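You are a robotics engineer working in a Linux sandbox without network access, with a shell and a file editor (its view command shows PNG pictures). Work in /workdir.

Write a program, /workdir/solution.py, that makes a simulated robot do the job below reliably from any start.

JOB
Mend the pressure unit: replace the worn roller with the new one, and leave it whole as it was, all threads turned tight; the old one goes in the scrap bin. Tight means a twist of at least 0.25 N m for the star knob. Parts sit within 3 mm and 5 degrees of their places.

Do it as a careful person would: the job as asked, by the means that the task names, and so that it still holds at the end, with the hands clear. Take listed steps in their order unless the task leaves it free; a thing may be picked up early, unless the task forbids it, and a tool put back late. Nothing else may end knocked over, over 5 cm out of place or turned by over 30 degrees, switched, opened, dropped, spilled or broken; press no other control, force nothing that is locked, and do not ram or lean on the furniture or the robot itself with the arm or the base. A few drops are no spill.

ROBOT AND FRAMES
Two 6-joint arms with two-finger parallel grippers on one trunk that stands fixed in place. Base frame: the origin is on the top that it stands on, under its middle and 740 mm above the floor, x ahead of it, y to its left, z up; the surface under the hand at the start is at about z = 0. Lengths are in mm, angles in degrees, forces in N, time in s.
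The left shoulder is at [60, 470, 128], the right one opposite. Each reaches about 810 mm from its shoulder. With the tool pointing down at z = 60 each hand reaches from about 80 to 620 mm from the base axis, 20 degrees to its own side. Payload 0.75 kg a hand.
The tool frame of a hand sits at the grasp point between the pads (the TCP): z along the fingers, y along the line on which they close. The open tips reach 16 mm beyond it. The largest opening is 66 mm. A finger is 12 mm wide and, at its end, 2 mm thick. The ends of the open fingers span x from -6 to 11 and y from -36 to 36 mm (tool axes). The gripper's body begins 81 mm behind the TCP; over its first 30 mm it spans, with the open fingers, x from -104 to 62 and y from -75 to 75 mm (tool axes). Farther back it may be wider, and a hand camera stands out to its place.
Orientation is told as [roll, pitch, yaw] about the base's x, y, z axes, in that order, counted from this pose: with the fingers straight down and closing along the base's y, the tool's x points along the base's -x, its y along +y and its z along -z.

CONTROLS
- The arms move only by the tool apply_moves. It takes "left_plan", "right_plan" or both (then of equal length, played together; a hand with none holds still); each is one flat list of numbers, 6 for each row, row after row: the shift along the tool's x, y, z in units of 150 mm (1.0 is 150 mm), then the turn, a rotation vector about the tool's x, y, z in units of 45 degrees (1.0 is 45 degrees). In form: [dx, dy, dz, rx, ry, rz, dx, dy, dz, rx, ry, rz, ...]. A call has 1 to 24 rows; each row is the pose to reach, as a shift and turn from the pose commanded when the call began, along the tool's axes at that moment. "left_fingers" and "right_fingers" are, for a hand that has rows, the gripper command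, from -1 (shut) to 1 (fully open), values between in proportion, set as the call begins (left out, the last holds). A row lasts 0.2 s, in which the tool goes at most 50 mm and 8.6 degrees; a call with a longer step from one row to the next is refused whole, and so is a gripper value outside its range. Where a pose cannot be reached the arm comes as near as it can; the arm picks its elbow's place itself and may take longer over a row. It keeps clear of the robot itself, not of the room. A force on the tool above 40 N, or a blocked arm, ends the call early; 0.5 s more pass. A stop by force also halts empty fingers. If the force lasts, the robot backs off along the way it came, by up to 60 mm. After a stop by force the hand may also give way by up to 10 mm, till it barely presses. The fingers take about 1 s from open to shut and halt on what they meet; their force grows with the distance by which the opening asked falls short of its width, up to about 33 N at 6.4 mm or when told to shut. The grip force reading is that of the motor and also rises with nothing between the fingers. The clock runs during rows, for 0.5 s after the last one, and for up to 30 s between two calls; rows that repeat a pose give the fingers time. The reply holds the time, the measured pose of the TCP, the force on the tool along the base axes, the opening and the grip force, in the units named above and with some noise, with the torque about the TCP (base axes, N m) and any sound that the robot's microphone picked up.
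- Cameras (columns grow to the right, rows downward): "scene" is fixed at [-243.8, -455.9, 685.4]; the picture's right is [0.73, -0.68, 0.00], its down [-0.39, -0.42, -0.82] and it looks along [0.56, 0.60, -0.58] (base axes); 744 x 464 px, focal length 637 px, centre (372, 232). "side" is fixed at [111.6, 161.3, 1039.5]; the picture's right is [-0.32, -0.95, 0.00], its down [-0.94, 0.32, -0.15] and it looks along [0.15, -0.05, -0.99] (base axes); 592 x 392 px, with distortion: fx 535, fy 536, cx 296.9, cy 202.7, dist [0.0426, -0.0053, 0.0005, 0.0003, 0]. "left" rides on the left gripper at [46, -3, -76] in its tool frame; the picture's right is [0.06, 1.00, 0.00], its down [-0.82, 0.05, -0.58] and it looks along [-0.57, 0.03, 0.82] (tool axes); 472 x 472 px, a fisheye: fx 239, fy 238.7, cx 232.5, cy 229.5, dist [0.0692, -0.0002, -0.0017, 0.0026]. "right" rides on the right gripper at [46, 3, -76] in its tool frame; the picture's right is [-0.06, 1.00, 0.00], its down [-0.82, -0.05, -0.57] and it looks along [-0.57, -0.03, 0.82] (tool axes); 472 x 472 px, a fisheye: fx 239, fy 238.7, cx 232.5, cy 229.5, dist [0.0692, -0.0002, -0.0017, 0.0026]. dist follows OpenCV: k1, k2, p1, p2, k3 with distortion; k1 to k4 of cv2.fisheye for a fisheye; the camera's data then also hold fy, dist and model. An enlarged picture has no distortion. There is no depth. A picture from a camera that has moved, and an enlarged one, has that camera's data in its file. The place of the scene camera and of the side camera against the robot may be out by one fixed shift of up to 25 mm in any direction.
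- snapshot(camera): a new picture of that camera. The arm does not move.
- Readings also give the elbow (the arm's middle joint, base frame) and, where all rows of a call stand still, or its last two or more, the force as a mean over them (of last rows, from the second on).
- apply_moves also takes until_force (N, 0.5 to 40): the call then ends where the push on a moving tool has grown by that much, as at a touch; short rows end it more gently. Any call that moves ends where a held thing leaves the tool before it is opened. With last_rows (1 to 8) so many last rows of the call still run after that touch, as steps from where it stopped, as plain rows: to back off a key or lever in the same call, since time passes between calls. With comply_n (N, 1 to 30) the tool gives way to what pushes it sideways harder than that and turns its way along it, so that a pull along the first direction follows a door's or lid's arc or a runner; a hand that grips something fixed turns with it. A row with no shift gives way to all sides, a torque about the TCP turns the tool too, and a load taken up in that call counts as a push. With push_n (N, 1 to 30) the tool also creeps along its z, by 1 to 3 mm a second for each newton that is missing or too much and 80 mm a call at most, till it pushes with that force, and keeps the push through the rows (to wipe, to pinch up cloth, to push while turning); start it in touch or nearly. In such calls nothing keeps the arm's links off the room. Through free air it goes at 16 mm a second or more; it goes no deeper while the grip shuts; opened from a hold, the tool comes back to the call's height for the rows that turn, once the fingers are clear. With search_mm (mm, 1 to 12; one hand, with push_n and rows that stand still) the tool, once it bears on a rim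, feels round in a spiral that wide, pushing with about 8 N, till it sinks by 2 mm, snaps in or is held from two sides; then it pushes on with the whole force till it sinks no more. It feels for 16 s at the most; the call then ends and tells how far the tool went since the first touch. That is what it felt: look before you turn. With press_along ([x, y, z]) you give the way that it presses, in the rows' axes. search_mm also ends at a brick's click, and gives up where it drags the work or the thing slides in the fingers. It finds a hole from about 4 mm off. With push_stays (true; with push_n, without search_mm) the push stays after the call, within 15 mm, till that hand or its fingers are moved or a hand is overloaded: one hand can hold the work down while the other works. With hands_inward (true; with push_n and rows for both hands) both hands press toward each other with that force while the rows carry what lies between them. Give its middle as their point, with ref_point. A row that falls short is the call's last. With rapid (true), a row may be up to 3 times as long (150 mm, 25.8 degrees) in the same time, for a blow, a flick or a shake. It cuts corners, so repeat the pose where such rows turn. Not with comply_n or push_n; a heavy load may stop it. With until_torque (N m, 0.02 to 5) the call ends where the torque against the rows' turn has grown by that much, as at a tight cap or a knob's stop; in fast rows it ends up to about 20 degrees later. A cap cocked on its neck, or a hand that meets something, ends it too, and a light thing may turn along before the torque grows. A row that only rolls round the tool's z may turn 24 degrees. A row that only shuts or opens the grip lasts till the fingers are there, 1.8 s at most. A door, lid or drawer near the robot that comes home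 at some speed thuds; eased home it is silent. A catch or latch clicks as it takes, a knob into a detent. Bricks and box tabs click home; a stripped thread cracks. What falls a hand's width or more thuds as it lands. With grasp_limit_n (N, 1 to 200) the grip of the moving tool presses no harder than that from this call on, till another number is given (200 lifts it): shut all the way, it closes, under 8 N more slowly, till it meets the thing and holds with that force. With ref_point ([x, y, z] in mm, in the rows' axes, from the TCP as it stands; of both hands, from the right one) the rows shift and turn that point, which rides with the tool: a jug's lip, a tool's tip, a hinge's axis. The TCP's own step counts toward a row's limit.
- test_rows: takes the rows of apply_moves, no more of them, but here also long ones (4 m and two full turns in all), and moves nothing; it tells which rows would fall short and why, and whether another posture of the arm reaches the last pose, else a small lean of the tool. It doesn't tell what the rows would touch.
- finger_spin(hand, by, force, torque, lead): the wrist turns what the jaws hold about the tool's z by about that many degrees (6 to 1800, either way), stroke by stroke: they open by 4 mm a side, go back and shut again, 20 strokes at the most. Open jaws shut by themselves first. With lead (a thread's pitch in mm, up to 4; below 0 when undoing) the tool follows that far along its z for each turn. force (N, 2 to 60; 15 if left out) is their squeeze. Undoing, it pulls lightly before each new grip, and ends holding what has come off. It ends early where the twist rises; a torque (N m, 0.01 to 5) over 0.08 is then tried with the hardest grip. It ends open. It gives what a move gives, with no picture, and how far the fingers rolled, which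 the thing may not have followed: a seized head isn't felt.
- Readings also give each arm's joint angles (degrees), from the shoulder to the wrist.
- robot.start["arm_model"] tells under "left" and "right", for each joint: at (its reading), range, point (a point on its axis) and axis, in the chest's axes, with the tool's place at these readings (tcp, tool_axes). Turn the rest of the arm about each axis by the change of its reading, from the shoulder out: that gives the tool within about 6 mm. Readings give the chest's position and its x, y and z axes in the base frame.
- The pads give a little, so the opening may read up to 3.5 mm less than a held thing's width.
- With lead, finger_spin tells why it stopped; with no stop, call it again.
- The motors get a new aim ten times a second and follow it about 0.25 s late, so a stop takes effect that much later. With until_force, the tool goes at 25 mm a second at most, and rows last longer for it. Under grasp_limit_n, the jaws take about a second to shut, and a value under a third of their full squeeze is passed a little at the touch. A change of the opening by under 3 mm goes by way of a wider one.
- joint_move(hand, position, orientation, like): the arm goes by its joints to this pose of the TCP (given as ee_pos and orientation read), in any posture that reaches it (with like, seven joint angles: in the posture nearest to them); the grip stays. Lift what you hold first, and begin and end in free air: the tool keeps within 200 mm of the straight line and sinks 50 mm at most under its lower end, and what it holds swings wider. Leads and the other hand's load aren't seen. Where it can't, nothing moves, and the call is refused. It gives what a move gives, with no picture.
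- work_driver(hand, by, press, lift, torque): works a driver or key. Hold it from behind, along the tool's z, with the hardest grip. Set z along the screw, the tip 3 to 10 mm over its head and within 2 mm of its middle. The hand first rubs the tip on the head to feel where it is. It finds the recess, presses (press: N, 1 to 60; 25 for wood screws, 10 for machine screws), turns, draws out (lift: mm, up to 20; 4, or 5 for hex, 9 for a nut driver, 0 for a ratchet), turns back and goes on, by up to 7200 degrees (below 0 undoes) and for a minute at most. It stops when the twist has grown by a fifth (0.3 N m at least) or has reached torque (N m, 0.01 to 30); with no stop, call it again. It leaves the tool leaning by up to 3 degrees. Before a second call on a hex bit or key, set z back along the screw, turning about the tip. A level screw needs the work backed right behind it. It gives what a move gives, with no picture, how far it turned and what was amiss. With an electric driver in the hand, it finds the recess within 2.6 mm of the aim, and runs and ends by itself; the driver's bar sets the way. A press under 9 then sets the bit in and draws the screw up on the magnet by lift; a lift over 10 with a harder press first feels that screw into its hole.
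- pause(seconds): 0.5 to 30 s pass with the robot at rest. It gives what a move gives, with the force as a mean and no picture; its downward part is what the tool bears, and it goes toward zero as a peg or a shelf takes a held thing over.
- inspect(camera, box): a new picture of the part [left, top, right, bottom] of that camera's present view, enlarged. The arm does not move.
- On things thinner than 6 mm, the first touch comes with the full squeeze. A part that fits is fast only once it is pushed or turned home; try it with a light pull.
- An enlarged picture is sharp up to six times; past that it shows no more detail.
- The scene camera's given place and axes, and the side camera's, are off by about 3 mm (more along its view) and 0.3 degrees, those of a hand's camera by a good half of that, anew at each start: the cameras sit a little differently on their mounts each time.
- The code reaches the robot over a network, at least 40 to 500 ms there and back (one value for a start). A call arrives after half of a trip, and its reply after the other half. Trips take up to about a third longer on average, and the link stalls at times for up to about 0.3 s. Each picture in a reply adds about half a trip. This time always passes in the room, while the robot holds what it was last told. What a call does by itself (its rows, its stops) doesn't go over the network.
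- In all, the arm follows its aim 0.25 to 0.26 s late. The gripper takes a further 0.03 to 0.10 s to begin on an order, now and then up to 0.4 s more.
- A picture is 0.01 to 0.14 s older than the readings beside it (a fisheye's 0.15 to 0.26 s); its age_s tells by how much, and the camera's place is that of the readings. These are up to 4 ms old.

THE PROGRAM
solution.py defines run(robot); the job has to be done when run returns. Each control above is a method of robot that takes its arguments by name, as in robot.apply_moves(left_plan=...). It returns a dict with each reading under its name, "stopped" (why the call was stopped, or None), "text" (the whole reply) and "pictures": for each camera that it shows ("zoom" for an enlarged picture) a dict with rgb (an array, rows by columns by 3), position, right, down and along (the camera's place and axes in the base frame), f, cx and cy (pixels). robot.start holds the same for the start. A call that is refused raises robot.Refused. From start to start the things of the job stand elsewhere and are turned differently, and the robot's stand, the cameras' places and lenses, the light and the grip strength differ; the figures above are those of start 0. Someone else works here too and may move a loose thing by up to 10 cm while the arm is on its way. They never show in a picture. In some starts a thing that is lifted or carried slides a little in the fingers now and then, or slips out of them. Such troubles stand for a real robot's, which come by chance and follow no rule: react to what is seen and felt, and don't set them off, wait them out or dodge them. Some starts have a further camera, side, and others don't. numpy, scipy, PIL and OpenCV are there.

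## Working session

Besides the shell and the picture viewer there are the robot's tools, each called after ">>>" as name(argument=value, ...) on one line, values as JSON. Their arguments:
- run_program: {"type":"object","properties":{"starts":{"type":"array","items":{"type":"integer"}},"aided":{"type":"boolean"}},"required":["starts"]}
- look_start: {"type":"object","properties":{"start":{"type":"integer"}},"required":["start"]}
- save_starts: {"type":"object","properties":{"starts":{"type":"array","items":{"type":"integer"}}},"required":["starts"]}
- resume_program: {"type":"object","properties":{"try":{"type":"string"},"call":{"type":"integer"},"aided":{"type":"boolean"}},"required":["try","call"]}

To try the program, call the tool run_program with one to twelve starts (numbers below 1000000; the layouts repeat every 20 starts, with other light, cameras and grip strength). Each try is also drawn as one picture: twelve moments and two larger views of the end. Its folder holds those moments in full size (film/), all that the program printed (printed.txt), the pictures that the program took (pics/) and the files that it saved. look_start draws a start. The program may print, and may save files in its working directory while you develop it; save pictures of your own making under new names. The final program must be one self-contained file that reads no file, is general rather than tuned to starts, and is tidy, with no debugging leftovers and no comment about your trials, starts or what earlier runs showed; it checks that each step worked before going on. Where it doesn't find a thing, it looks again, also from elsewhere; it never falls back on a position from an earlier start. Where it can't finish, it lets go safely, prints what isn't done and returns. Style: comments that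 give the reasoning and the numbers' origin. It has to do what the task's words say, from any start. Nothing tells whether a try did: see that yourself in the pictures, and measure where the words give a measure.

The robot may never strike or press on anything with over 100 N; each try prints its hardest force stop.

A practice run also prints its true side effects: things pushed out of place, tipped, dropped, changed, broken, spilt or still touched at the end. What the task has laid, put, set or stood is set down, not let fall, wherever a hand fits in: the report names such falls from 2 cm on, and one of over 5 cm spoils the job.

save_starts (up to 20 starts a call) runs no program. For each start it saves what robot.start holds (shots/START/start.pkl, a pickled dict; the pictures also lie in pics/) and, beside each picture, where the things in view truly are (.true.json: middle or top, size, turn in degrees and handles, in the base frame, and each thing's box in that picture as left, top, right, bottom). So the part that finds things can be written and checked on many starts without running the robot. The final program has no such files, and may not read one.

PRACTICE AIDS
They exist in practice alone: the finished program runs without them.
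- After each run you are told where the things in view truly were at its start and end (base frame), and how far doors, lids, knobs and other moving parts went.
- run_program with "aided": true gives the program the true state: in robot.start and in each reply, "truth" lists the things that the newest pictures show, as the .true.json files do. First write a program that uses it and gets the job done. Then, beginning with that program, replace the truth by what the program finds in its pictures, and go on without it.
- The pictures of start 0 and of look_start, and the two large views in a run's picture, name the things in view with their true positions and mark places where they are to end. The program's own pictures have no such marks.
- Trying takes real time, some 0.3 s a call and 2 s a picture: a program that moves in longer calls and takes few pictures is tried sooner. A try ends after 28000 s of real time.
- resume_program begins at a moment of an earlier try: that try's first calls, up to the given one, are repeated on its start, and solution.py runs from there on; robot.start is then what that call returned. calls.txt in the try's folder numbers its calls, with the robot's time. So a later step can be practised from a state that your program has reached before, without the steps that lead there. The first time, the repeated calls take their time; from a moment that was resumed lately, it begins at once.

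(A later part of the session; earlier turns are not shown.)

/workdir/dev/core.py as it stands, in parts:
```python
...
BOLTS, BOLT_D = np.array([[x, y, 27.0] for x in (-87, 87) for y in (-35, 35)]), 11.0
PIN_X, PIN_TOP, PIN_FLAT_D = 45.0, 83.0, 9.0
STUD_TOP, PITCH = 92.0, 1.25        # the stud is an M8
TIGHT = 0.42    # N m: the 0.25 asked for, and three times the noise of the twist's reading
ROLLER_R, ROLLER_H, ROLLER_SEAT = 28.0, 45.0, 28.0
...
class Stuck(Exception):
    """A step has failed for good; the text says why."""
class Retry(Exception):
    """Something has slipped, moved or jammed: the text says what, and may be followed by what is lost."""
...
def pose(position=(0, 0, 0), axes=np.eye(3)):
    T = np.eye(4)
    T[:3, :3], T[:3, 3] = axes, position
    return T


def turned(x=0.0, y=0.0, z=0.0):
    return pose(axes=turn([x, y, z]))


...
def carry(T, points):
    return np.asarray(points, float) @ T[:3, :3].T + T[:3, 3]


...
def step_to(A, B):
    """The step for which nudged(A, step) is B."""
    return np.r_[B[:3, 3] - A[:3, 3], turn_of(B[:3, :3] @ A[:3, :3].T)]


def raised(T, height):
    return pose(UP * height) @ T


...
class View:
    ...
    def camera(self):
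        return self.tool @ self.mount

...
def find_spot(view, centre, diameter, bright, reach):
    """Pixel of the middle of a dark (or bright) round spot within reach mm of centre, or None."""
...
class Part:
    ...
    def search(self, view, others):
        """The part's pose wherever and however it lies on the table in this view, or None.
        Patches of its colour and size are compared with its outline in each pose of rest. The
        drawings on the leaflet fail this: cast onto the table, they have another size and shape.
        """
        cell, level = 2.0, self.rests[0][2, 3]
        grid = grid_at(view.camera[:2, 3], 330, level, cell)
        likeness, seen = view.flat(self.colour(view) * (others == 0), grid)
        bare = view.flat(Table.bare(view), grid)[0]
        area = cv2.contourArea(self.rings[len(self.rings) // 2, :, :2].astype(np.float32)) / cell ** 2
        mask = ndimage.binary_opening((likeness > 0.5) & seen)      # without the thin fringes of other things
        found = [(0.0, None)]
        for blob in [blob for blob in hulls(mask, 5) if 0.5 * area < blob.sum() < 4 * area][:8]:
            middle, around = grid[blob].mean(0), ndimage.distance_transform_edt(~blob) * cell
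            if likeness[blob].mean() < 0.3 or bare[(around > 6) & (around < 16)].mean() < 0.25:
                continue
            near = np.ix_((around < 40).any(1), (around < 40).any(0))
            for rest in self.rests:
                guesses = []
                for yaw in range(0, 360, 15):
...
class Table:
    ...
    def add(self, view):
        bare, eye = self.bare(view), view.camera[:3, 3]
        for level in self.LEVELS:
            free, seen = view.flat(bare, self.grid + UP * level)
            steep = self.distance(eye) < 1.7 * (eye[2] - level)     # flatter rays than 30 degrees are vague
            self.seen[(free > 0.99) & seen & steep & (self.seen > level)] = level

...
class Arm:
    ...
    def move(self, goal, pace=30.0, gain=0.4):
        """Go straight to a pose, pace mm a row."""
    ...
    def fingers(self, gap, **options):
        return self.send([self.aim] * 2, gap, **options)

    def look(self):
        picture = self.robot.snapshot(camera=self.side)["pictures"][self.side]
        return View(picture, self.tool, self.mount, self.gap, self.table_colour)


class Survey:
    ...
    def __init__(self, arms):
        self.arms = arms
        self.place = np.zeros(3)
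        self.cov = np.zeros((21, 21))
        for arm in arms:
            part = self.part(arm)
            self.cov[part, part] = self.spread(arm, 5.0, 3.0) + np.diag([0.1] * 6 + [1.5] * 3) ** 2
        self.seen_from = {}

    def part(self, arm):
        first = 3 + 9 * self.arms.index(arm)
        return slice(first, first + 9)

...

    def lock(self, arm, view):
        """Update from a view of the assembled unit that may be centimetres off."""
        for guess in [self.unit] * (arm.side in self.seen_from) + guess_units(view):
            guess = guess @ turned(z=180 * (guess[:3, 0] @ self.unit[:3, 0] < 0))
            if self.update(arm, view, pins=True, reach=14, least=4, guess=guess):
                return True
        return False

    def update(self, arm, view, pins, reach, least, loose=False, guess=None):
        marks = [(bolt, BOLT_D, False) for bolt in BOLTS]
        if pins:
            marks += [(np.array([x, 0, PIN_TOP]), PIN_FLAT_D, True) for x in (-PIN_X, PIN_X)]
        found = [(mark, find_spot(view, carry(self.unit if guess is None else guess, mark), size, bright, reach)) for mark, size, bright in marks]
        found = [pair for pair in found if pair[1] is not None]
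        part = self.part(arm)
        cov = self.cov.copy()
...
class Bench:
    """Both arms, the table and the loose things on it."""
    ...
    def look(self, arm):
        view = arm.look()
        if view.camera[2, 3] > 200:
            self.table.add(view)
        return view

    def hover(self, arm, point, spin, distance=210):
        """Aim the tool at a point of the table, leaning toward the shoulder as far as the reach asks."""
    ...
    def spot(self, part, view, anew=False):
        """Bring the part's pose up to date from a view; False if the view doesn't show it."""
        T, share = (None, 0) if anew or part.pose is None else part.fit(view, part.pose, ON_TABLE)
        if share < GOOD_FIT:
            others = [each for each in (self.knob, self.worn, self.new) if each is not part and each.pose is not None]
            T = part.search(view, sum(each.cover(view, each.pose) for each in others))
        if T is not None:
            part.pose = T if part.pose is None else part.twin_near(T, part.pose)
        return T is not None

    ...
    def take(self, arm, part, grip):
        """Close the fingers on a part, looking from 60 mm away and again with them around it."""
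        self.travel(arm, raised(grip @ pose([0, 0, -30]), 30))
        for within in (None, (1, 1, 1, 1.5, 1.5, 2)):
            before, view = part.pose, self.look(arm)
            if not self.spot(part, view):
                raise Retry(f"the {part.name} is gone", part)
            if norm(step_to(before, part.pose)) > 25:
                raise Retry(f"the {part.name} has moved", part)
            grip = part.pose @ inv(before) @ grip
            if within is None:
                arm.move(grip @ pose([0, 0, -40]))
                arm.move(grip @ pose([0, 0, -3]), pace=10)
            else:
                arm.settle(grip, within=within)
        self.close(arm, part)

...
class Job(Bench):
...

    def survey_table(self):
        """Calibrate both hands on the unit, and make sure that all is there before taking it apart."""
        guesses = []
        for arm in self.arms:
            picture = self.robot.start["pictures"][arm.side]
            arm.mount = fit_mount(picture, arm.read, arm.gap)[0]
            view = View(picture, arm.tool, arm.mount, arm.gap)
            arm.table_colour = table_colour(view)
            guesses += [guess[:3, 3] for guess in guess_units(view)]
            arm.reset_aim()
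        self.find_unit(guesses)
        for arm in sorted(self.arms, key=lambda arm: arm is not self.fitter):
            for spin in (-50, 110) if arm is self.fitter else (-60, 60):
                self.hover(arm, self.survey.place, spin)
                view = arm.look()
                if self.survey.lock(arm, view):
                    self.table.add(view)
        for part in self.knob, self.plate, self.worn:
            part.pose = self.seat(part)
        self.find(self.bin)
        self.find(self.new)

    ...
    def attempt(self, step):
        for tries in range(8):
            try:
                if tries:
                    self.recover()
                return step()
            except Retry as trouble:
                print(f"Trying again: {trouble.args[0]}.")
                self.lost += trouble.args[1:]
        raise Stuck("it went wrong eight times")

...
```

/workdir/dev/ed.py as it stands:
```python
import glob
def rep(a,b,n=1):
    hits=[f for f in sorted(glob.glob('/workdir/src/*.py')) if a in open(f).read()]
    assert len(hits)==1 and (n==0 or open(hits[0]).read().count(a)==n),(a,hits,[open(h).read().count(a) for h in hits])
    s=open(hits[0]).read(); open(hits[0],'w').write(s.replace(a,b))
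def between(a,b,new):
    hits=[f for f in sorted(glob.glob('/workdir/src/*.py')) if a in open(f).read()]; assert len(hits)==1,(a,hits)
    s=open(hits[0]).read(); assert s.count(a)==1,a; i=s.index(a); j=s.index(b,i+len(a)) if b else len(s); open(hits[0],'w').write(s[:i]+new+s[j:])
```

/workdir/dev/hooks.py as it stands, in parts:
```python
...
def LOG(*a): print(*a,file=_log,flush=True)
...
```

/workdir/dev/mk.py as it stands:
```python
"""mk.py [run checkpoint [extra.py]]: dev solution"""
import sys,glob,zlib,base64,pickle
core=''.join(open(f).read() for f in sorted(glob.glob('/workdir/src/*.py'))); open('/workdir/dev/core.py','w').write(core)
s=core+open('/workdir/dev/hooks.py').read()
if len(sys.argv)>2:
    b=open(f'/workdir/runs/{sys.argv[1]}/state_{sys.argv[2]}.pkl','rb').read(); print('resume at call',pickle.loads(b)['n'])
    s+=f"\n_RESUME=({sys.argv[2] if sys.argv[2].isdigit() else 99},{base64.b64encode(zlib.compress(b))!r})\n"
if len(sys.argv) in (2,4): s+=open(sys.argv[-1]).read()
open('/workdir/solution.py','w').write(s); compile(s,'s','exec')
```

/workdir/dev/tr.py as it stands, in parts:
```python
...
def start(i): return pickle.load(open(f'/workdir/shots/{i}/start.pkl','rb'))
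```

View /workdir/view/a.png

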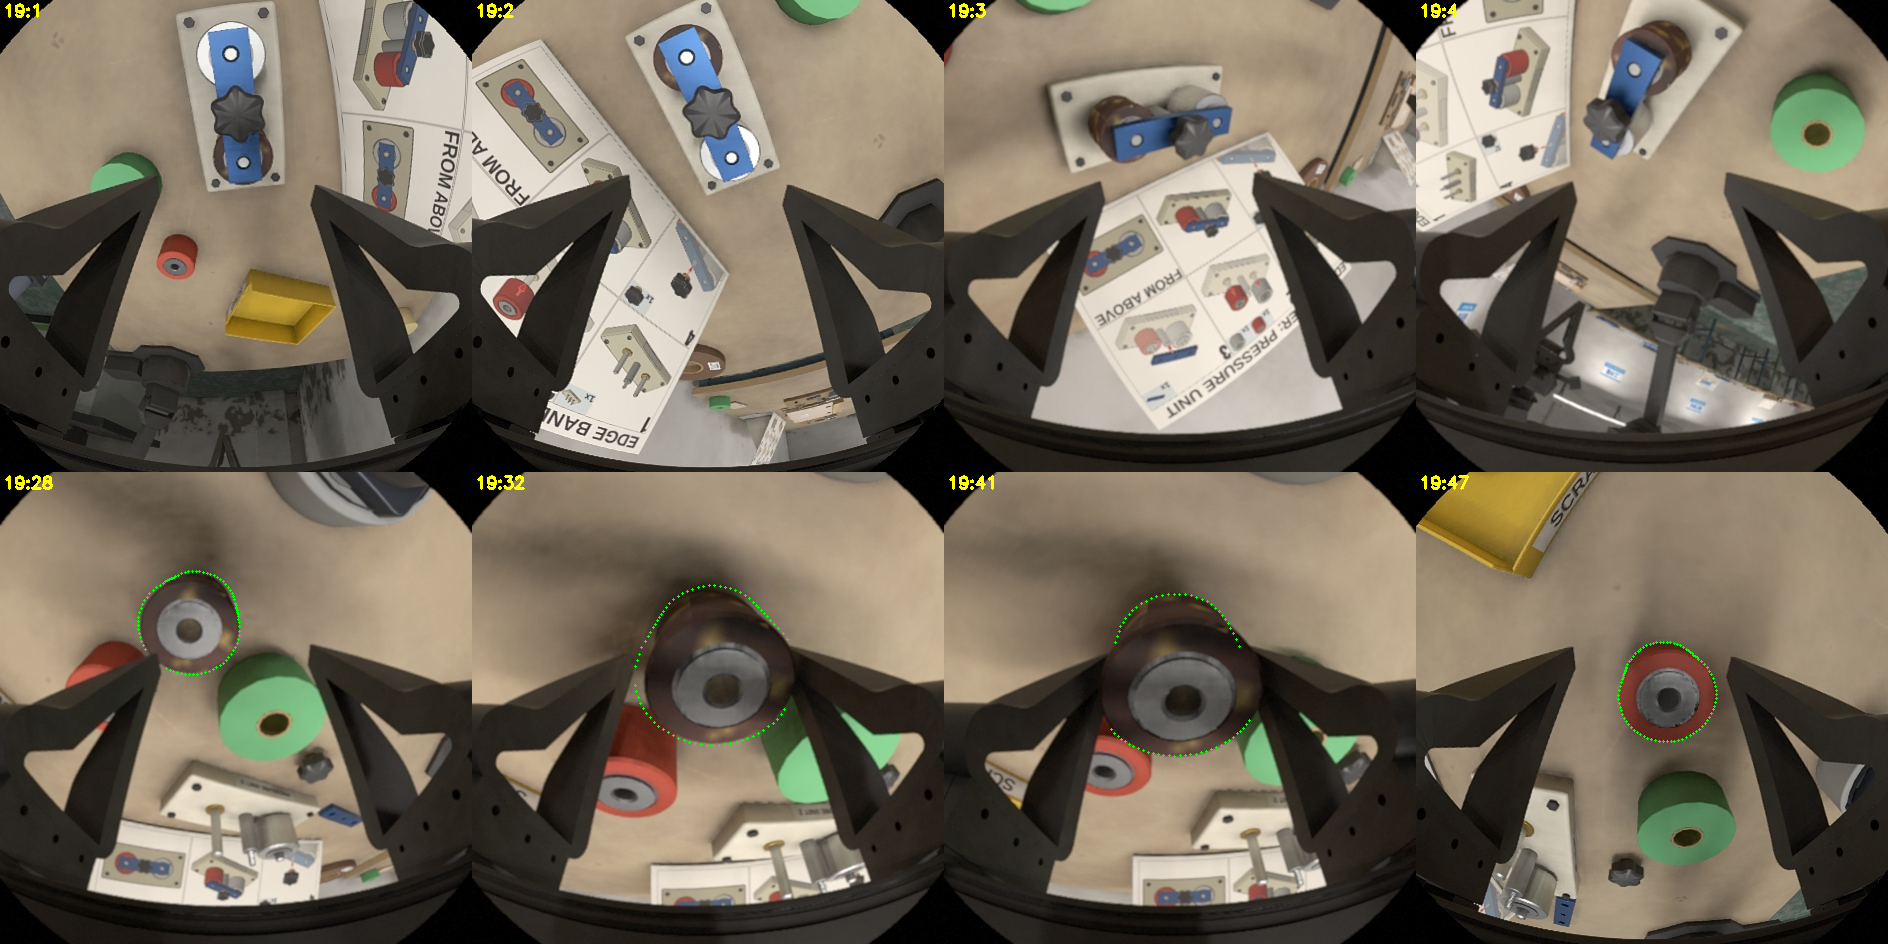

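```bash
cd /workdir/dev && cat > /tmp/p1.py <<'EOF'
from ed import *
between('''    def lock(self''','''        part = self.part(arm)
        cov = self.cov.copy()''','''    def lock(self, arm, view):
        """Update from a view of the assembled unit by a hand that may lean 9 degrees from its reading."""
        for tilt in sorted(itertools.product(range(-9, 10, 3), repeat=2), key=norm):
            view.tool = arm.tool @ turned(*tilt)
            if self.update(arm, view, pins=True, reach=14, least=4):
                return True
        return False

    def update(self, arm, view, pins, reach, least, loose=False):
        marks = [(bolt, BOLT_D, False) for bolt in BOLTS]
        if pins:
            marks += [(np.array([x, 0, PIN_TOP]), PIN_FLAT_D, True) for x in (-PIN_X, PIN_X)]
        found = [(mark, find_spot(view, carry(self.unit, mark), size, bright, reach)) for mark, size, bright in marks]
        found = [pair for pair in found if pair[1] is not None]
''')
between('''        for arm in sorted(self.arms, key=lambda arm: arm is not self.fitter):''','''        for part in self.knob, self.plate, self.worn:''','''        for arm in sorted(self.arms, key=lambda arm: arm is not self.fitter):
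            self.calibrate(arm)
''')
rep('''    def survey_table(self):''','''    def calibrate(self, arm):
        """Learn an arm's errors from two views of the unit, with the wrist turned between them."""
        good = 0
        for spin in (-50, 110, 30, -110) if arm is self.fitter else (-60, 60, -120, 0, 120):
            self.hover(arm, self.survey.place, spin)
            view = arm.look()
            if self.survey.lock(arm, view):
                self.table.add(view)
                good += 1
                if good == 2:
                    break
        if arm.side not in self.survey.seen_from:
            raise Retry(f"the {arm.side} hand's camera does not make out the unit")

    def survey_table(self):''')
rep('''        mask = ndimage.binary_opening((likeness > 0.5) & seen)      # without the thin fringes of other things
''','''        seen &= norm(grid - view.camera[:3, 3], axis=-1) < 2 * (view.camera[2, 3] - level)      # rays over 30 degrees
        mask = ndimage.binary_opening((likeness > 0.5) & seen)      # without the thin fringes of other things
''')
rep('''            others = [each for each in (self.knob, self.worn, self.new) if each is not part and each.pose is not None]
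''','''            others = [each for each in self.parts if each not in (part, self.bin) and each.pose is not None]
''')
EOF
python3 - < /tmp/p1.py && cd .. && cat > /tmp/only1.py <<'EOF'
_st2=Job.steps
def st2(s):
    def rep():
        for p in (s.bin,s.new): print(p.name, (p.pose[:3,3]-_S['truth'][p.name][0]).round(0),end=' ')
    return _st2(s)[:1]+[(rep,'x')]
Job.steps=st2
Job.leave=lambda s:None
EOF
python3 dev/mk.py /tmp/only1.py; grep -c "update v [34] True" runs/01[78]*/log.txt | tr '\n' ' '
```

```text
runs/017_start21/log.txt:2 runs/017_start32/log.txt:2 runs/018_start11/log.txt:0 runs/018_start13/log.txt:2 runs/018_start14/log.txt:2 runs/018_start17/log.txt:2 runs/018_start19/log.txt:0 runs/018_start23/log.txt:2 runs/018_start24/log.txt:2 runs/018_start26/log.txt:2 runs/018_start35/log.txt:2 runs/018_start7/log.txt:2 runs/018_start8/log.txt:2 runs/018_start9/log.txt:2 
```

>>> run_program(starts=[19,39], aided=true)

```text
start 19: the program ran to its end; ended at 37 s after 19 calls; force stops 0; side effects: none; picture: runs/019_start19/film.png
truly, at the start (base frame, mm): steel roller middle [330.0, 195.0, 51.0], turned -90.0 degrees; new roller middle [219.0, -49.0, 23.0], turned 146.0 degrees; bridge plate middle [330.0, 150.0, 79.0], turned -90.0 degrees; star knob middle [330.0, 150.0, 96.0], turned -90.0 degrees; worn roller middle [330.0, 105.0, 51.0], turned -90.0 degrees; scrap bin top [366.0, -204.0, 4.0], turned -115.0 degrees; pressure unit base middle [330.0, 150.0, 46.0], turned -90.0 degrees; scrap bin middle [366.0, -204.0, 25.0], turned -115.0 degrees; leaflet middle [530.0, 211.0, 133.0], turned -82.0 degrees; label roll middle [180.0, 70.0, 20.0], turned -90.0 degrees
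truly, at the end (base frame, mm): steel roller middle [330.0, 195.0, 51.0], turned -90.0 degrees; new roller middle [219.0, -49.0, 23.0], turned 146.0 degrees; bridge plate middle [330.0, 150.0, 79.0], turned -90.0 degrees; star knob middle [330.0, 150.0, 96.0], turned -90.0 degrees; worn roller middle [330.0, 105.0, 51.0], turned -90.0 degrees; scrap bin top [366.0, -204.0, 4.0], turned -115.0 degrees; scrap bin middle [366.0, -204.0, 25.0], turned -115.0 degrees; pressure unit base middle [330.0, 150.0, 46.0], turned -90.0 degrees; label roll middle [180.0, 70.0, 20.0], turned -90.0 degrees; leaflet middle [530.0, 211.0, 133.0], turned -82.0 degrees; glue slug middle [680.0, -330.0, 25.0], turned -90.0 degrees
scrap bin [9.0 1.0 3.0] new roller [ 9.0  3.0 -1.0] The unit is mended, and the worn roller is in the scrap bin.
calls 19 t 37.0 cpu 4

start 39: the program ran to its end; ended at 40 s after 19 calls; force stops 0; side effects: none; picture: runs/019_start39/film.png
truly, at the start (base frame, mm): steel roller middle [330.0, 195.0, 51.0], turned -90.0 degrees; new roller middle [219.0, -49.0, 23.0], turned 146.0 degrees; bridge plate middle [330.0, 150.0, 79.0], turned -90.0 degrees; star knob middle [330.0, 150.0, 96.0], turned -90.0 degrees; worn roller middle [330.0, 105.0, 51.0], turned -90.0 degrees; scrap bin top [366.0, -204.0, 4.0], turned -115.0 degrees; pressure unit base middle [330.0, 150.0, 46.0], turned -90.0 degrees; scrap bin middle [366.0, -204.0, 25.0], turned -115.0 degrees; leaflet middle [530.0, 211.0, 133.0], turned -82.0 degrees; label roll middle [180.0, 70.0, 20.0], turned -90.0 degrees
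truly, at the end (base frame, mm): steel roller middle [330.0, 195.0, 51.0], turned -90.0 degrees; new roller middle [219.0, -49.0, 23.0], turned 146.0 degrees; bridge plate middle [330.0, 150.0, 79.0], turned -90.0 degrees; star knob middle [330.0, 150.0, 96.0], turned -90.0 degrees; worn roller middle [330.0, 105.0, 51.0], turned -90.0 degrees; scrap bin top [366.0, -204.0, 4.0], turned -115.0 degrees; scrap bin middle [366.0, -204.0, 25.0], turned -115.0 degrees; pressure unit base middle [330.0, 150.0, 46.0], turned -90.0 degrees; label roll middle [180.0, 70.0, 20.0], turned -90.0 degrees; leaflet middle [530.0, 211.0, 133.0], turned -82.0 degrees; glue slug middle [680.0, -330.0, 25.0], turned -90.0 degrees
scrap bin [9.0 1.0 1.0] new roller [13.0  5.0 -1.0] The unit is mended, and the worn roller is in the scrap bin.
calls 19 t 39.7 cpu 4
```

```bash
cd /workdir/dev && cat > /tmp/p1.py <<'EOF'
from ed import *
rep('''            if norm(step_to(before, part.pose)) > 25:
                raise Retry(f"the {part.name} has moved", part)
''','''            moved = norm(step_to(before, part.pose))
            if moved > 25:      # the grip has to be planned anew; seen at the picture's edge, it needs a better look
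                raise Retry(f"the {part.name} has moved", part if moved > 50 else None)
''')
rep('''                self.lost += trouble.args[1:]
''','''                self.lost += filter(None, trouble.args[1:])
''')
EOF
python3 - < /tmp/p1.py && cd .. && python3 dev/mk.py; grep -n -B8 -A3 'left the tool' runs/018_start13/log.txt | grep -v ' \. ' | cut -c1-150 | head -14
```

```text
349-#149 251.8 l {plan: 3} -> [326.2 107.5 121.4] [ 0.3  0.0 90.1] F[  0.4  -0.7 -10.4] Tz 0.01 gap 55.4
350-<<<<< push False
351-#150 view 24
353->>>>> push [326.2 107.5 121.5] 5 14 #150 t251.8
354-<<<<< push False
355->>>> park left right #150 t251.8
356-      TRUTH worn roller [330.0, 105.0, 51.0] -92.0 0
357:#151 254.1 l {plan: 5} -> [326.3 107.8 157.0] [-0.2  0.3 90.0] F[-2.0  4.3 -2.4] Tz 0.0 gap 0.0 stopped in row 5 (left hand): the held thing left 
358:!! 151 stopped in row 5 (left hand): the held thing left the tool; the commanded pose is now the measured one
359:!! 151 park Retry('stopped in row 5 (left hand): the held thing left the tool; the commanded pose is now the measured one')
360->> recover #151 t254.1
361->>> let_go left #151 t254.1
362-#152 254.9 l {plan: 1} -> [326.2 107.7 157.3] [-0.2  0.4 90.0] F[ 2.7 -3.4 -2.6] Tz -0.02 gap 0.0
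```

>>> run_program(starts=[19,40,41,42,43,44,45,46,47,48,49,50], aided=true)

```text
start 19: the program ran to its end; ended at 598 s after 386 calls; force stops 0; side effects: none; picture: runs/020_start19/film.png
truly, at the start (base frame, mm): steel roller middle [330.0, 195.0, 51.0], turned -90.0 degrees; new roller middle [219.0, -49.0, 23.0], turned 146.0 degrees; bridge plate middle [330.0, 150.0, 79.0], turned -90.0 degrees; star knob middle [330.0, 150.0, 96.0], turned -90.0 degrees; worn roller middle [330.0, 105.0, 51.0], turned -90.0 degrees; scrap bin top [366.0, -204.0, 4.0], turned -115.0 degrees; pressure unit base middle [330.0, 150.0, 46.0], turned -90.0 degrees; scrap bin middle [366.0, -204.0, 25.0], turned -115.0 degrees; leaflet middle [530.0, 211.0, 133.0], turned -82.0 degrees; label roll middle [180.0, 70.0, 20.0], turned -90.0 degrees
truly, at the end (base frame, mm): steel roller middle [330.0, 195.0, 51.0], turned -90.0 degrees; new roller middle [330.0, 105.0, 51.0], turned -140.0 degrees; bridge plate middle [330.0, 150.0, 79.0], turned -90.0 degrees; star knob middle [330.0, 150.0, 96.0], turned 30.0 degrees; worn roller middle [372.0, -206.0, 27.0], turned -101.0 degrees; scrap bin top [366.0, -204.0, 4.0], turned -115.0 degrees; scrap bin middle [366.0, -204.0, 25.0], turned -115.0 degrees; pressure unit base middle [330.0, 150.0, 46.0], turned -90.0 degrees; leaflet middle [530.0, 211.0, 133.0], turned -82.0 degrees; label roll middle [180.0, 70.0, 20.0], turned -90.0 degrees
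The unit is mended, and the worn roller is in the scrap bin.
calls 386 t 597.8 cpu 14

start 40: the program ran to its end; ended at 629 s after 405 calls; force stops 0; side effects: none; picture: runs/020_start40/film.png
truly, at the start (base frame, mm): steel roller middle [330.0, 195.0, 51.0], turned -90.0 degrees; new roller middle [259.0, -19.0, 23.0], turned -175.0 degrees; bridge plate middle [330.0, 150.0, 79.0], turned -90.0 degrees; star knob middle [330.0, 150.0, 96.0], turned -90.0 degrees; worn roller middle [330.0, 105.0, 51.0], turned -90.0 degrees; scrap bin top [337.0, -182.0, 4.0], turned -108.0 degrees; pressure unit base middle [330.0, 150.0, 46.0], turned -90.0 degrees; label roll middle [180.0, 70.0, 20.0], turned -90.0 degrees; leaflet middle [543.0, 216.0, 133.0], turned -99.0 degrees; scrap bin middle [337.0, -182.0, 25.0], turned -108.0 degrees
truly, at the end (base frame, mm): steel roller middle [330.0, 195.0, 51.0], turned -90.0 degrees; new roller middle [330.0, 105.0, 51.0], turned -105.0 degrees; bridge plate middle [330.0, 150.0, 79.0], turned -90.0 degrees; star knob middle [330.0, 150.0, 96.0], turned 27.0 degrees; worn roller middle [342.0, -187.0, 27.0], turned -160.0 degrees; scrap bin top [339.0, -182.0, 4.0], turned -108.0 degrees; scrap bin middle [339.0, -182.0, 25.0], turned -108.0 degrees; pressure unit base middle [330.0, 150.0, 46.0], turned -90.0 degrees; leaflet middle [543.0, 216.0, 133.0], turned -99.0 degrees; label roll middle [180.0, 70.0, 20.0], turned -90.0 degrees
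Trying again: the bridge plate has moved.
The unit is mended, and the worn roller is in the scrap bin.
calls 405 t 629.2 cpu 15

start 41: the program ran to its end; ended at 788 s after 463 calls; force stops 0; side effects: none; picture: runs/020_start41/film.png
truly, at the start (base frame, mm): steel roller middle [280.0, 145.0, 51.0], turned -90.0 degrees; new roller middle [147.0, -86.0, 23.0], turned 19.0 degrees; bridge plate middle [280.0, 100.0, 79.0], turned -90.0 degrees; star knob middle [280.0, 100.0, 96.0], turned -90.0 degrees; worn roller middle [280.0, 55.0, 51.0], turned -90.0 degrees; scrap bin top [311.0, -146.0, 4.0], turned -71.0 degrees; scrap bin middle [311.0, -146.0, 25.0], turned -71.0 degrees; leaflet middle [494.0, 206.0, 133.0], turned -74.0 degrees; pressure unit base middle [280.0, 100.0, 46.0], turned -90.0 degrees; label roll middle [130.0, 20.0, 20.0], turned -90.0 degrees
truly, at the end (base frame, mm): steel roller middle [280.0, 145.0, 51.0], turned -90.0 degrees; new roller middle [280.0, 55.0, 51.0], turned 149.0 degrees; bridge plate middle [280.0, 100.0, 79.0], turned -90.0 degrees; star knob middle [280.0, 100.0, 96.0], turned 91.0 degrees; worn roller middle [311.0, -149.0, 27.0], turned 160.0 degrees; scrap bin top [311.0, -146.0, 4.0], turned -71.0 degrees; scrap bin middle [311.0, -146.0, 25.0], turned -71.0 degrees; leaflet middle [494.0, 206.0, 133.0], turned -74.0 degrees; pressure unit base middle [280.0, 100.0, 46.0], turned -90.0 degrees; label roll middle [130.0, 20.0, 20.0], turned -90.0 degrees; glue slug middle [630.0, -380.0, 25.0], turned -90.0 degrees
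The unit is mended, and the worn roller is in the scrap bin.
calls 463 t 787.8 cpu 16

start 42: the program ran to its end; ended at 633 s after 431 calls; force stops 0; side effects: none; picture: runs/020_start42/film.png
truly, at the start (base frame, mm): steel roller middle [330.0, 95.0, 51.0], turned -90.0 degrees; new roller middle [281.0, -114.0, 23.0], turned -132.0 degrees; bridge plate middle [330.0, 50.0, 79.0], turned -90.0 degrees; star knob middle [330.0, 50.0, 96.0], turned -90.0 degrees; worn roller middle [330.0, 5.0, 51.0], turned -90.0 degrees; scrap bin top [328.0, -267.0, 4.0], turned -91.0 degrees; pressure unit base middle [330.0, 50.0, 46.0], turned -90.0 degrees; label roll middle [180.0, -30.0, 20.0], turned -90.0 degrees; scrap bin middle [328.0, -267.0, 25.0], turned -91.0 degrees; leaflet middle [514.0, 165.0, 133.0], turned -90.0 degrees
truly, at the end (base frame, mm): steel roller middle [330.0, 95.0, 51.0], turned -90.0 degrees; new roller middle [330.0, 5.0, 51.0], turned -27.0 degrees; bridge plate middle [330.0, 50.0, 79.0], turned -90.0 degrees; star knob middle [330.0, 50.0, 96.0], turned 15.0 degrees; worn roller middle [335.0, -269.0, 27.0], turned -96.0 degrees; scrap bin top [328.0, -267.0, 4.0], turned -91.0 degrees; scrap bin middle [328.0, -267.0, 25.0], turned -91.0 degrees; leaflet middle [514.0, 165.0, 133.0], turned -90.0 degrees; pressure unit base middle [330.0, 50.0, 46.0], turned -90.0 degrees; label roll middle [180.0, -30.0, 20.0], turned -90.0 degrees
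The unit is mended, and the worn roller is in the scrap bin.
calls 431 t 632.6 cpu 16

start 43: the program ran to its end; ended at 665 s after 430 calls; force stops 0; side effects: none; picture: runs/020_start43/film.png
truly, at the start (base frame, mm): steel roller middle [330.0, 195.0, 51.0], turned -90.0 degrees; new roller middle [292.0, -31.0, 23.0], turned 95.0 degrees; bridge plate middle [330.0, 150.0, 79.0], turned -90.0 degrees; star knob middle [330.0, 150.0, 96.0], turned -90.0 degrees; worn roller middle [330.0, 105.0, 51.0], turned -90.0 degrees; scrap bin top [394.0, -154.0, 4.0], turned -91.0 degrees; pressure unit base middle [330.0, 150.0, 46.0], turned -90.0 degrees; scrap bin middle [394.0, -154.0, 25.0], turned -91.0 degrees; label roll middle [180.0, 70.0, 20.0], turned -90.0 degrees; leaflet middle [618.0, 13.0, 133.0], turned -93.0 degrees
truly, at the end (base frame, mm): steel roller middle [330.0, 195.0, 51.0], turned -90.0 degrees; new roller middle [330.0, 105.0, 51.0], turned -127.0 degrees; bridge plate middle [330.0, 150.0, 79.0], turned -90.0 degrees; star knob middle [330.0, 150.0, 96.0], turned 29.0 degrees; worn roller middle [396.0, -155.0, 27.0], turned 116.0 degrees; scrap bin top [394.0, -154.0, 4.0], turned -91.0 degrees; pressure unit base middle [330.0, 150.0, 46.0], turned -90.0 degrees; scrap bin middle [394.0, -154.0, 25.0], turned -91.0 degrees; label roll middle [180.0, 70.0, 20.0], turned -90.0 degrees
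The unit is mended, and the worn roller is in the scrap bin.
calls 430 t 665.0 cpu 15

start 44: the program ran to its end; ended at 694 s after 451 calls; force stops 0; side effects: none; picture: runs/020_start44/film.png
truly, at the start (base frame, mm): steel roller middle [330.0, 195.0, 51.0], turned -90.0 degrees; new roller middle [436.0, -53.0, 23.0], turned 129.0 degrees; bridge plate middle [330.0, 150.0, 79.0], turned -90.0 degrees; star knob middle [330.0, 150.0, 96.0], turned -90.0 degrees; worn roller middle [330.0, 105.0, 51.0], turned -90.0 degrees; scrap bin top [222.0, -140.0, 4.0], turned -76.0 degrees; pressure unit base middle [330.0, 150.0, 46.0], turned -90.0 degrees; scrap bin middle [222.0, -140.0, 25.0], turned -76.0 degrees; label roll middle [180.0, 70.0, 20.0], turned -90.0 degrees; leaflet middle [603.0, 83.0, 133.0], turned -90.0 degrees
truly, at the end (base frame, mm): steel roller middle [330.0, 195.0, 51.0], turned -90.0 degrees; new roller middle [329.0, 105.0, 51.0], turned 90.0 degrees; bridge plate middle [330.0, 150.0, 79.0], turned -90.0 degrees; star knob middle [330.0, 150.0, 96.0], turned 152.0 degrees; worn roller middle [225.0, -142.0, 27.0], turned -179.0 degrees; scrap bin top [222.0, -140.0, 4.0], turned -76.0 degrees; pressure unit base middle [330.0, 150.0, 46.0], turned -90.0 degrees; scrap bin middle [222.0, -140.0, 25.0], turned -76.0 degrees; label roll middle [180.0, 70.0, 20.0], turned -90.0 degrees
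The unit is mended, and the worn roller is in the scrap bin.
calls 451 t 694.3 cpu 19

start 45: the program ran to its end; ended at 596 s after 390 calls; force stops 0; side effects: none; picture: runs/020_start45/film.png
truly, at the start (base frame, mm): steel roller middle [330.0, 195.0, 51.0], turned -90.0 degrees; new roller middle [239.0, -22.0, 23.0], turned -80.0 degrees; bridge plate middle [330.0, 150.0, 79.0], turned -90.0 degrees; star knob middle [330.0, 150.0, 96.0], turned -90.0 degrees; worn roller middle [330.0, 105.0, 51.0], turned -90.0 degrees; scrap bin top [326.0, -205.0, 4.0], turned -58.0 degrees; pressure unit base middle [330.0, 150.0, 46.0], turned -90.0 degrees; leaflet middle [512.0, 192.0, 133.0], turned -93.0 degrees; label roll middle [180.0, 70.0, 20.0], turned -90.0 degrees; scrap bin middle [326.0, -205.0, 25.0], turned -58.0 degrees
truly, at the end (base frame, mm): steel roller middle [330.0, 195.0, 51.0], turned -90.0 degrees; new roller middle [330.0, 105.0, 51.0], turned 19.0 degrees; bridge plate middle [330.0, 150.0, 79.0], turned -90.0 degrees; star knob middle [330.0, 150.0, 96.0], turned 30.0 degrees; worn roller middle [325.0, -204.0, 27.0], turned 47.0 degrees; scrap bin top [326.0, -205.0, 4.0], turned -58.0 degrees; scrap bin middle [326.0, -205.0, 25.0], turned -58.0 degrees; pressure unit base middle [330.0, 150.0, 46.0], turned -90.0 degrees; leaflet middle [512.0, 192.0, 133.0], turned -93.0 degrees; label roll middle [180.0, 70.0, 20.0], turned -90.0 degrees
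The unit is mended, and the worn roller is in the scrap bin.
calls 390 t 596.3 cpu 15

start 46: the program ran to its end; ended at 662 s after 426 calls; force stops 0; side effects: none; picture: runs/020_start46/film.png
truly, at the start (base frame, mm): steel roller middle [280.0, 145.0, 51.0], turned -90.0 degrees; new roller middle [333.0, -56.0, 23.0], turned 66.0 degrees; bridge plate middle [280.0, 100.0, 79.0], turned -90.0 degrees; star knob middle [280.0, 100.0, 96.0], turned -90.0 degrees; worn roller middle [280.0, 55.0, 51.0], turned -90.0 degrees; scrap bin top [164.0, -189.0, 4.0], turned -96.0 degrees; pressure unit base middle [280.0, 100.0, 46.0], turned -90.0 degrees; label roll middle [130.0, 20.0, 20.0], turned -90.0 degrees; scrap bin middle [164.0, -189.0, 25.0], turned -96.0 degrees; leaflet middle [584.0, 180.0, 133.0], turned -96.0 degrees
truly, at the end (base frame, mm): steel roller middle [280.0, 145.0, 51.0], turned -90.0 degrees; new roller middle [280.0, 55.0, 51.0], turned -159.0 degrees; bridge plate middle [280.0, 100.0, 79.0], turned -90.0 degrees; star knob middle [280.0, 100.0, 96.0], turned 29.0 degrees; worn roller middle [170.0, -189.0, 27.0], turned 164.0 degrees; scrap bin top [164.0, -189.0, 4.0], turned -96.0 degrees; scrap bin middle [164.0, -189.0, 25.0], turned -96.0 degrees; pressure unit base middle [280.0, 100.0, 46.0], turned -90.0 degrees; leaflet middle [584.0, 180.0, 133.0], turned -96.0 degrees; label roll middle [130.0, 20.0, 20.0], turned -90.0 degrees; glue slug middle [630.0, -380.0, 25.0], turned -90.0 degrees
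The unit is mended, and the worn roller is in the scrap bin.
calls 426 t 661.7 cpu 16

start 47: the program ran to its end; ended at 714 s after 444 calls; force stops 0; side effects: none; picture: runs/020_start47/film.png
truly, at the start (base frame, mm): steel roller middle [330.0, 195.0, 51.0], turned -90.0 degrees; new roller middle [326.0, -28.0, 23.0], turned 75.0 degrees; bridge plate middle [330.0, 150.0, 79.0], turned -90.0 degrees; star knob middle [330.0, 150.0, 96.0], turned -90.0 degrees; worn roller middle [330.0, 105.0, 51.0], turned -90.0 degrees; scrap bin top [391.0, -169.0, 4.0], turned -92.0 degrees; scrap bin middle [391.0, -169.0, 25.0], turned -92.0 degrees; pressure unit base middle [330.0, 150.0, 46.0], turned -90.0 degrees; label roll middle [180.0, 70.0, 20.0], turned -90.0 degrees; leaflet middle [623.0, 107.0, 133.0], turned -98.0 degrees
truly, at the end (base frame, mm): steel roller middle [330.0, 195.0, 51.0], turned -90.0 degrees; new roller middle [330.0, 105.0, 51.0], turned -134.0 degrees; bridge plate middle [330.0, 150.0, 79.0], turned -90.0 degrees; star knob middle [330.0, 150.0, 96.0], turned 28.0 degrees; worn roller middle [393.0, -171.0, 27.0], turned -97.0 degrees; scrap bin top [391.0, -169.0, 4.0], turned -92.0 degrees; pressure unit base middle [330.0, 150.0, 46.0], turned -90.0 degrees; scrap bin middle [391.0, -169.0, 25.0], turned -92.0 degrees; label roll middle [180.0, 70.0, 20.0], turned -90.0 degrees
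The unit is mended, and the worn roller is in the scrap bin.
calls 444 t 714.2 cpu 16

start 48: the program ran to its end; ended at 750 s after 473 calls; force stops 0; side effects: none; picture: runs/020_start48/film.png
truly, at the start (base frame, mm): steel roller middle [280.0, 145.0, 51.0], turned -90.0 degrees; new roller middle [332.0, -65.0, 23.0], turned -98.0 degrees; bridge plate middle [280.0, 100.0, 79.0], turned -90.0 degrees; star knob middle [280.0, 100.0, 96.0], turned -90.0 degrees; worn roller middle [280.0, 55.0, 51.0], turned -90.0 degrees; scrap bin top [353.0, -259.0, 4.0], turned -92.0 degrees; pressure unit base middle [280.0, 100.0, 46.0], turned -90.0 degrees; scrap bin middle [353.0, -259.0, 25.0], turned -92.0 degrees; leaflet middle [556.0, 58.0, 133.0], turned -81.0 degrees; label roll middle [130.0, 20.0, 20.0], turned -90.0 degrees
truly, at the end (base frame, mm): steel roller middle [280.0, 145.0, 51.0], turned -90.0 degrees; new roller middle [280.0, 55.0, 51.0], turned -124.0 degrees; bridge plate middle [280.0, 100.0, 79.0], turned -90.0 degrees; star knob middle [280.0, 100.0, 96.0], turned -30.0 degrees; worn roller middle [355.0, -260.0, 27.0], turned -94.0 degrees; scrap bin top [353.0, -259.0, 4.0], turned -92.0 degrees; scrap bin middle [353.0, -259.0, 25.0], turned -92.0 degrees; pressure unit base middle [280.0, 100.0, 46.0], turned -90.0 degrees; label roll middle [130.0, 20.0, 20.0], turned -90.0 degrees; glue slug middle [630.0, -380.0, 25.0], turned -90.0 degrees; leaflet middle [556.0, 58.0, 133.0], turned -81.0 degrees
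Trying again: stopped in row 7 (left hand): the held thing left the tool; the commanded pose is now the measured one.
The unit is mended, and the worn roller is in the scrap bin.
calls 473 t 749.9 cpu 16

start 49: the program ran to its end; ended at 748 s after 489 calls; force stops 0; side effects: none; picture: runs/020_start49/film.png
truly, at the start (base frame, mm): steel roller middle [330.0, 195.0, 51.0], turned -90.0 degrees; new roller middle [338.0, -33.0, 23.0], turned 38.0 degrees; bridge plate middle [330.0, 150.0, 79.0], turned -90.0 degrees; star knob middle [330.0, 150.0, 96.0], turned -90.0 degrees; worn roller middle [330.0, 105.0, 51.0], turned -90.0 degrees; scrap bin top [321.0, -193.0, 4.0], turned -100.0 degrees; pressure unit base middle [330.0, 150.0, 46.0], turned -90.0 degrees; label roll middle [180.0, 70.0, 20.0], turned -90.0 degrees; scrap bin middle [321.0, -193.0, 25.0], turned -100.0 degrees; leaflet middle [547.0, 36.0, 133.0], turned -90.0 degrees
truly, at the end (base frame, mm): steel roller middle [330.0, 195.0, 51.0], turned -90.0 degrees; new roller middle [330.0, 105.0, 51.0], turned 115.0 degrees; bridge plate middle [330.0, 150.0, 79.0], turned -90.0 degrees; star knob middle [330.0, 150.0, 96.0], turned 86.0 degrees; worn roller middle [326.0, -196.0, 27.0], turned -157.0 degrees; scrap bin top [321.0, -192.0, 4.0], turned -100.0 degrees; scrap bin middle [321.0, -192.0, 25.0], turned -100.0 degrees; pressure unit base middle [330.0, 150.0, 46.0], turned -90.0 degrees; label roll middle [180.0, 70.0, 20.0], turned -90.0 degrees; leaflet middle [547.0, 36.0, 133.0], turned -90.0 degrees
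The unit is mended, and the worn roller is in the scrap bin.
calls 489 t 747.6 cpu 18

start 50: the program ran to its end; ended at 601 s after 389 calls; force stops 0; side effects: none; picture: runs/020_start50/film.png
truly, at the start (base frame, mm): steel roller middle [330.0, 195.0, 51.0], turned -90.0 degrees; new roller middle [195.0, -24.0, 23.0], turned -74.0 degrees; bridge plate middle [330.0, 150.0, 79.0], turned -90.0 degrees; star knob middle [330.0, 150.0, 96.0], turned -90.0 degrees; worn roller middle [330.0, 105.0, 51.0], turned -90.0 degrees; scrap bin top [437.0, -189.0, 4.0], turned -104.0 degrees; pressure unit base middle [330.0, 150.0, 46.0], turned -90.0 degrees; label roll middle [180.0, 70.0, 20.0], turned -90.0 degrees; scrap bin middle [437.0, -189.0, 25.0], turned -104.0 degrees; leaflet middle [551.0, 153.0, 133.0], turned -102.0 degrees
truly, at the end (base frame, mm): steel roller middle [330.0, 195.0, 51.0], turned -90.0 degrees; new roller middle [330.0, 105.0, 51.0], turned -125.0 degrees; bridge plate middle [330.0, 150.0, 79.0], turned -90.0 degrees; star knob middle [330.0, 150.0, 96.0], turned 29.0 degrees; worn roller middle [440.0, -192.0, 27.0], turned -79.0 degrees; scrap bin top [437.0, -189.0, 4.0], turned -104.0 degrees; pressure unit base middle [330.0, 150.0, 46.0], turned -90.0 degrees; scrap bin middle [437.0, -189.0, 25.0], turned -104.0 degrees; label roll middle [180.0, 70.0, 20.0], turned -90.0 degrees; leaflet middle [551.0, 153.0, 133.0], turned -102.0 degrees
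The unit is mended, and the worn roller is in the scrap bin.
calls 389 t 601.4 cpu 13
```

```bash
cd /workdir && cat > dev/tq.py <<'EOF'
"""tq.py glob: last tightening steps (twist, true knob yaw)"""
import sys,re,glob
for f in sorted(glob.glob(f'/workdir/runs/{sys.argv[1]}/log.txt')):
    L=open(f).read().split('\n'); I=[i for i,l in enumerate(L) if re.match(r'>+ tighten',l)]
    if not I: continue
    out=[];yaw=None;n=None
    for l in L[I[-1]:]:
        m=re.search(r'TRUTH star knob \[.*\] (\S+)',l)
        if m: yaw=int(float(m[1]))
        m=re.search(r'Tz (\S+)',l)
        if m: out.append(f'{round(100*float(m[1]))}@{yaw}')
        if re.match(r'<+ tighten',l): n=len(out)
    print(f.split('/')[-2][4:],len(I),' '.join(out[max(0,n-10):n]),'|',*out[n:n+2])
EOF
python3 dev/tq.py '018*'; python3 dev/tq.py '020*'; grep -B3 -A1 '^#.*left the tool' runs/020_start48/log.txt | cut -c1-150
```

```text
start11 3 3@159 5@147 5@135 2@123 10@112 30@100 28@98 39@94 40@92 54@89 | 3@89 0@89
start13 2 6@131 10@119 17@107 23@104 26@102 28@98 38@96 41@93 46@90 59@88 | 1@87 -2@87
start14 2 8@167 4@155 12@143 8@131 9@119 14@107 33@96 39@94 47@91 59@88 | 0@88 1@88
start17 2 9@101 7@89 7@77 10@65 7@53 8@41 14@30 38@18 44@16 52@13 | 4@13 2@13
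start23 2 9@100 10@88 8@76 10@63 10@52 21@40 28@37 38@34 46@32 52@29 | -1@29 -3@29
start24 2 6@87 7@75 7@63 13@52 26@40 26@37 35@34 39@32 46@29 54@26 | 0@26 -2@26
start26 2 6@127 7@115 10@103 12@91 10@79 14@67 13@55 16@43 46@32 51@30 | 3@30 -2@30
start35 2 6@103 5@90 2@78 8@66 8@54 17@43 26@40 33@37 40@35 50@32 | 4@32 -1@32
start7 3 8@94 8@82 8@70 12@58 8@46 12@34 33@23 41@20 42@17 49@15 | -1@14 -4@14
start8 2 6@57 6@45 7@33 5@21 8@9 7@-3 14@-14 37@-25 40@-28 53@-31 | 10@-31 -3@-31
start9 2 5@96 7@84 7@72 13@60 14@48 31@37 40@34 43@32 50@29 62@26 | -7@26 -5@26
start19 2 5@109 2@97 10@85 7@73 4@61 15@49 29@38 40@35 47@32 50@30 | -1@30 -1@30
start40 2 6@97 5@85 5@73 9@61 10@50 25@38 34@35 41@33 48@30 53@27 | 3@27 2@27
start41 3 7@180 9@168 8@155 6@144 11@131 7@119 14@108 31@96 37@94 49@91 | 4@91 0@91
start42 2 5@94 3@83 7@71 4@59 9@46 8@35 29@23 26@20 40@18 49@15 | 0@15 -1@15
start43 2 7@99 9@88 10@76 7@64 10@52 28@40 32@37 37@35 47@32 51@29 | 0@29 -3@29
start44 2 8@-129 5@-141 6@-153 2@-165 3@-177 11@171 25@160 35@157 39@155 49@152 | 4@152 5@152
start45 2 5@101 4@89 4@76 8@65 7@53 24@41 28@38 38@36 49@33 59@30 | 2@30 -1@30
start46 2 10@90 7@78 7@66 11@55 17@43 24@40 30@37 35@34 40@32 51@29 | 6@29 2@29
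start47 2 5@99 6@86 6@74 9@63 12@51 25@39 31@36 37@34 46@31 53@28 | 5@28 1@28
start48 2 9@22 13@11 7@-2 18@-13 18@-16 27@-19 25@-22 36@-24 44@-27 52@-30 | 0@-30 -1@-30
start49 2 14@156 4@144 8@131 13@120 15@108 34@97 39@94 42@91 50@89 57@86 | -5@86 0@86
start50 2 10@99 4@87 5@75 6@63 11@51 21@40 32@37 36@34 43@32 50@29 | 3@29 -2@29
  . fit v 41 new roller 0.97 [ 0.0 -0.3 -0.1  0.2 -0.1 -0.0] [404.0 312.7  51.1] z[ 0.4 -0.5 57.3] yaw 2.2 in hand [2.6 0.3 5.3] true ([408.0, 311.0, 
>>>> align new roller #235 t388.3
      TRUTH new roller [411.0, 309.0, 23.0] -104.0 0
#236 390.8 l {plan: 7} -> [401.4 309.5 154.8] [   0.0   -0.2 -142.7] F[-0.7  0.1 -1.2] Tz 0.02 gap 0.0 stopped in row 7 (left hand): the held thing le
!! 236 stopped in row 7 (left hand): the held thing left the tool; the commanded pose is now the measured one
```

```bash
cd /workdir/dev && cat > /tmp/p1.py <<'EOF'
from ed import *
rep('''TIGHT = 0.42    # N m: the 0.25 asked for, and three times the noise of the twist's reading''','''TIGHT = 0.45    # N m: the 0.25 asked for, and five times the noise of the twist's reading''')
EOF
python3 - < /tmp/p1.py; cat > inj.py <<'EOF'

# fault injection: (part name, step index, nth check_held in that step, extra lift); chosen by layout
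_INJ={259:('star knob',1,1,12),147:('star knob',1,1,20),281:('star knob',1,1,6),292:('star knob',1,1,30),
      436:('bridge plate',2,1,10),239:('bridge plate',2,1,25),333:('worn roller',3,1,10),326:('worn roller',3,1,25)}
_ch=Bench.check_held
def _chk(s,arm):
    v=_ch(s,arm)
    key=[round(t['centre'][0]) for t in s.robot.start['truth'] if t['name']=='new roller'][0]
    name,step,nth,h=_INJ[key]
    if arm.part.name==name and step in _S:
        _S['k']=_S.get('k',0)+1
        if _S['k']==nth:
            p=arm.part; arm.move(raised(arm.tool,h)); arm.part=None; LOG('!! INJECT',_S['n']); arm.fingers(66); arm.move(raised(arm.tool,40)); arm.fingers(0); arm.part=p; print('drop',name,h,_S['truth'][name]); _S['stop']=step
            raise Retry('injected')
    return v
Bench.check_held=_chk
_at=Job.attempt
def _att(s,step):
    if 'stop' in _S: raise Stuck('test over')
    return _at(s,step)
Job.attempt=_att
EOF
cd .. && python3 dev/mk.py dev/inj.py
```

```text
(no output)
```

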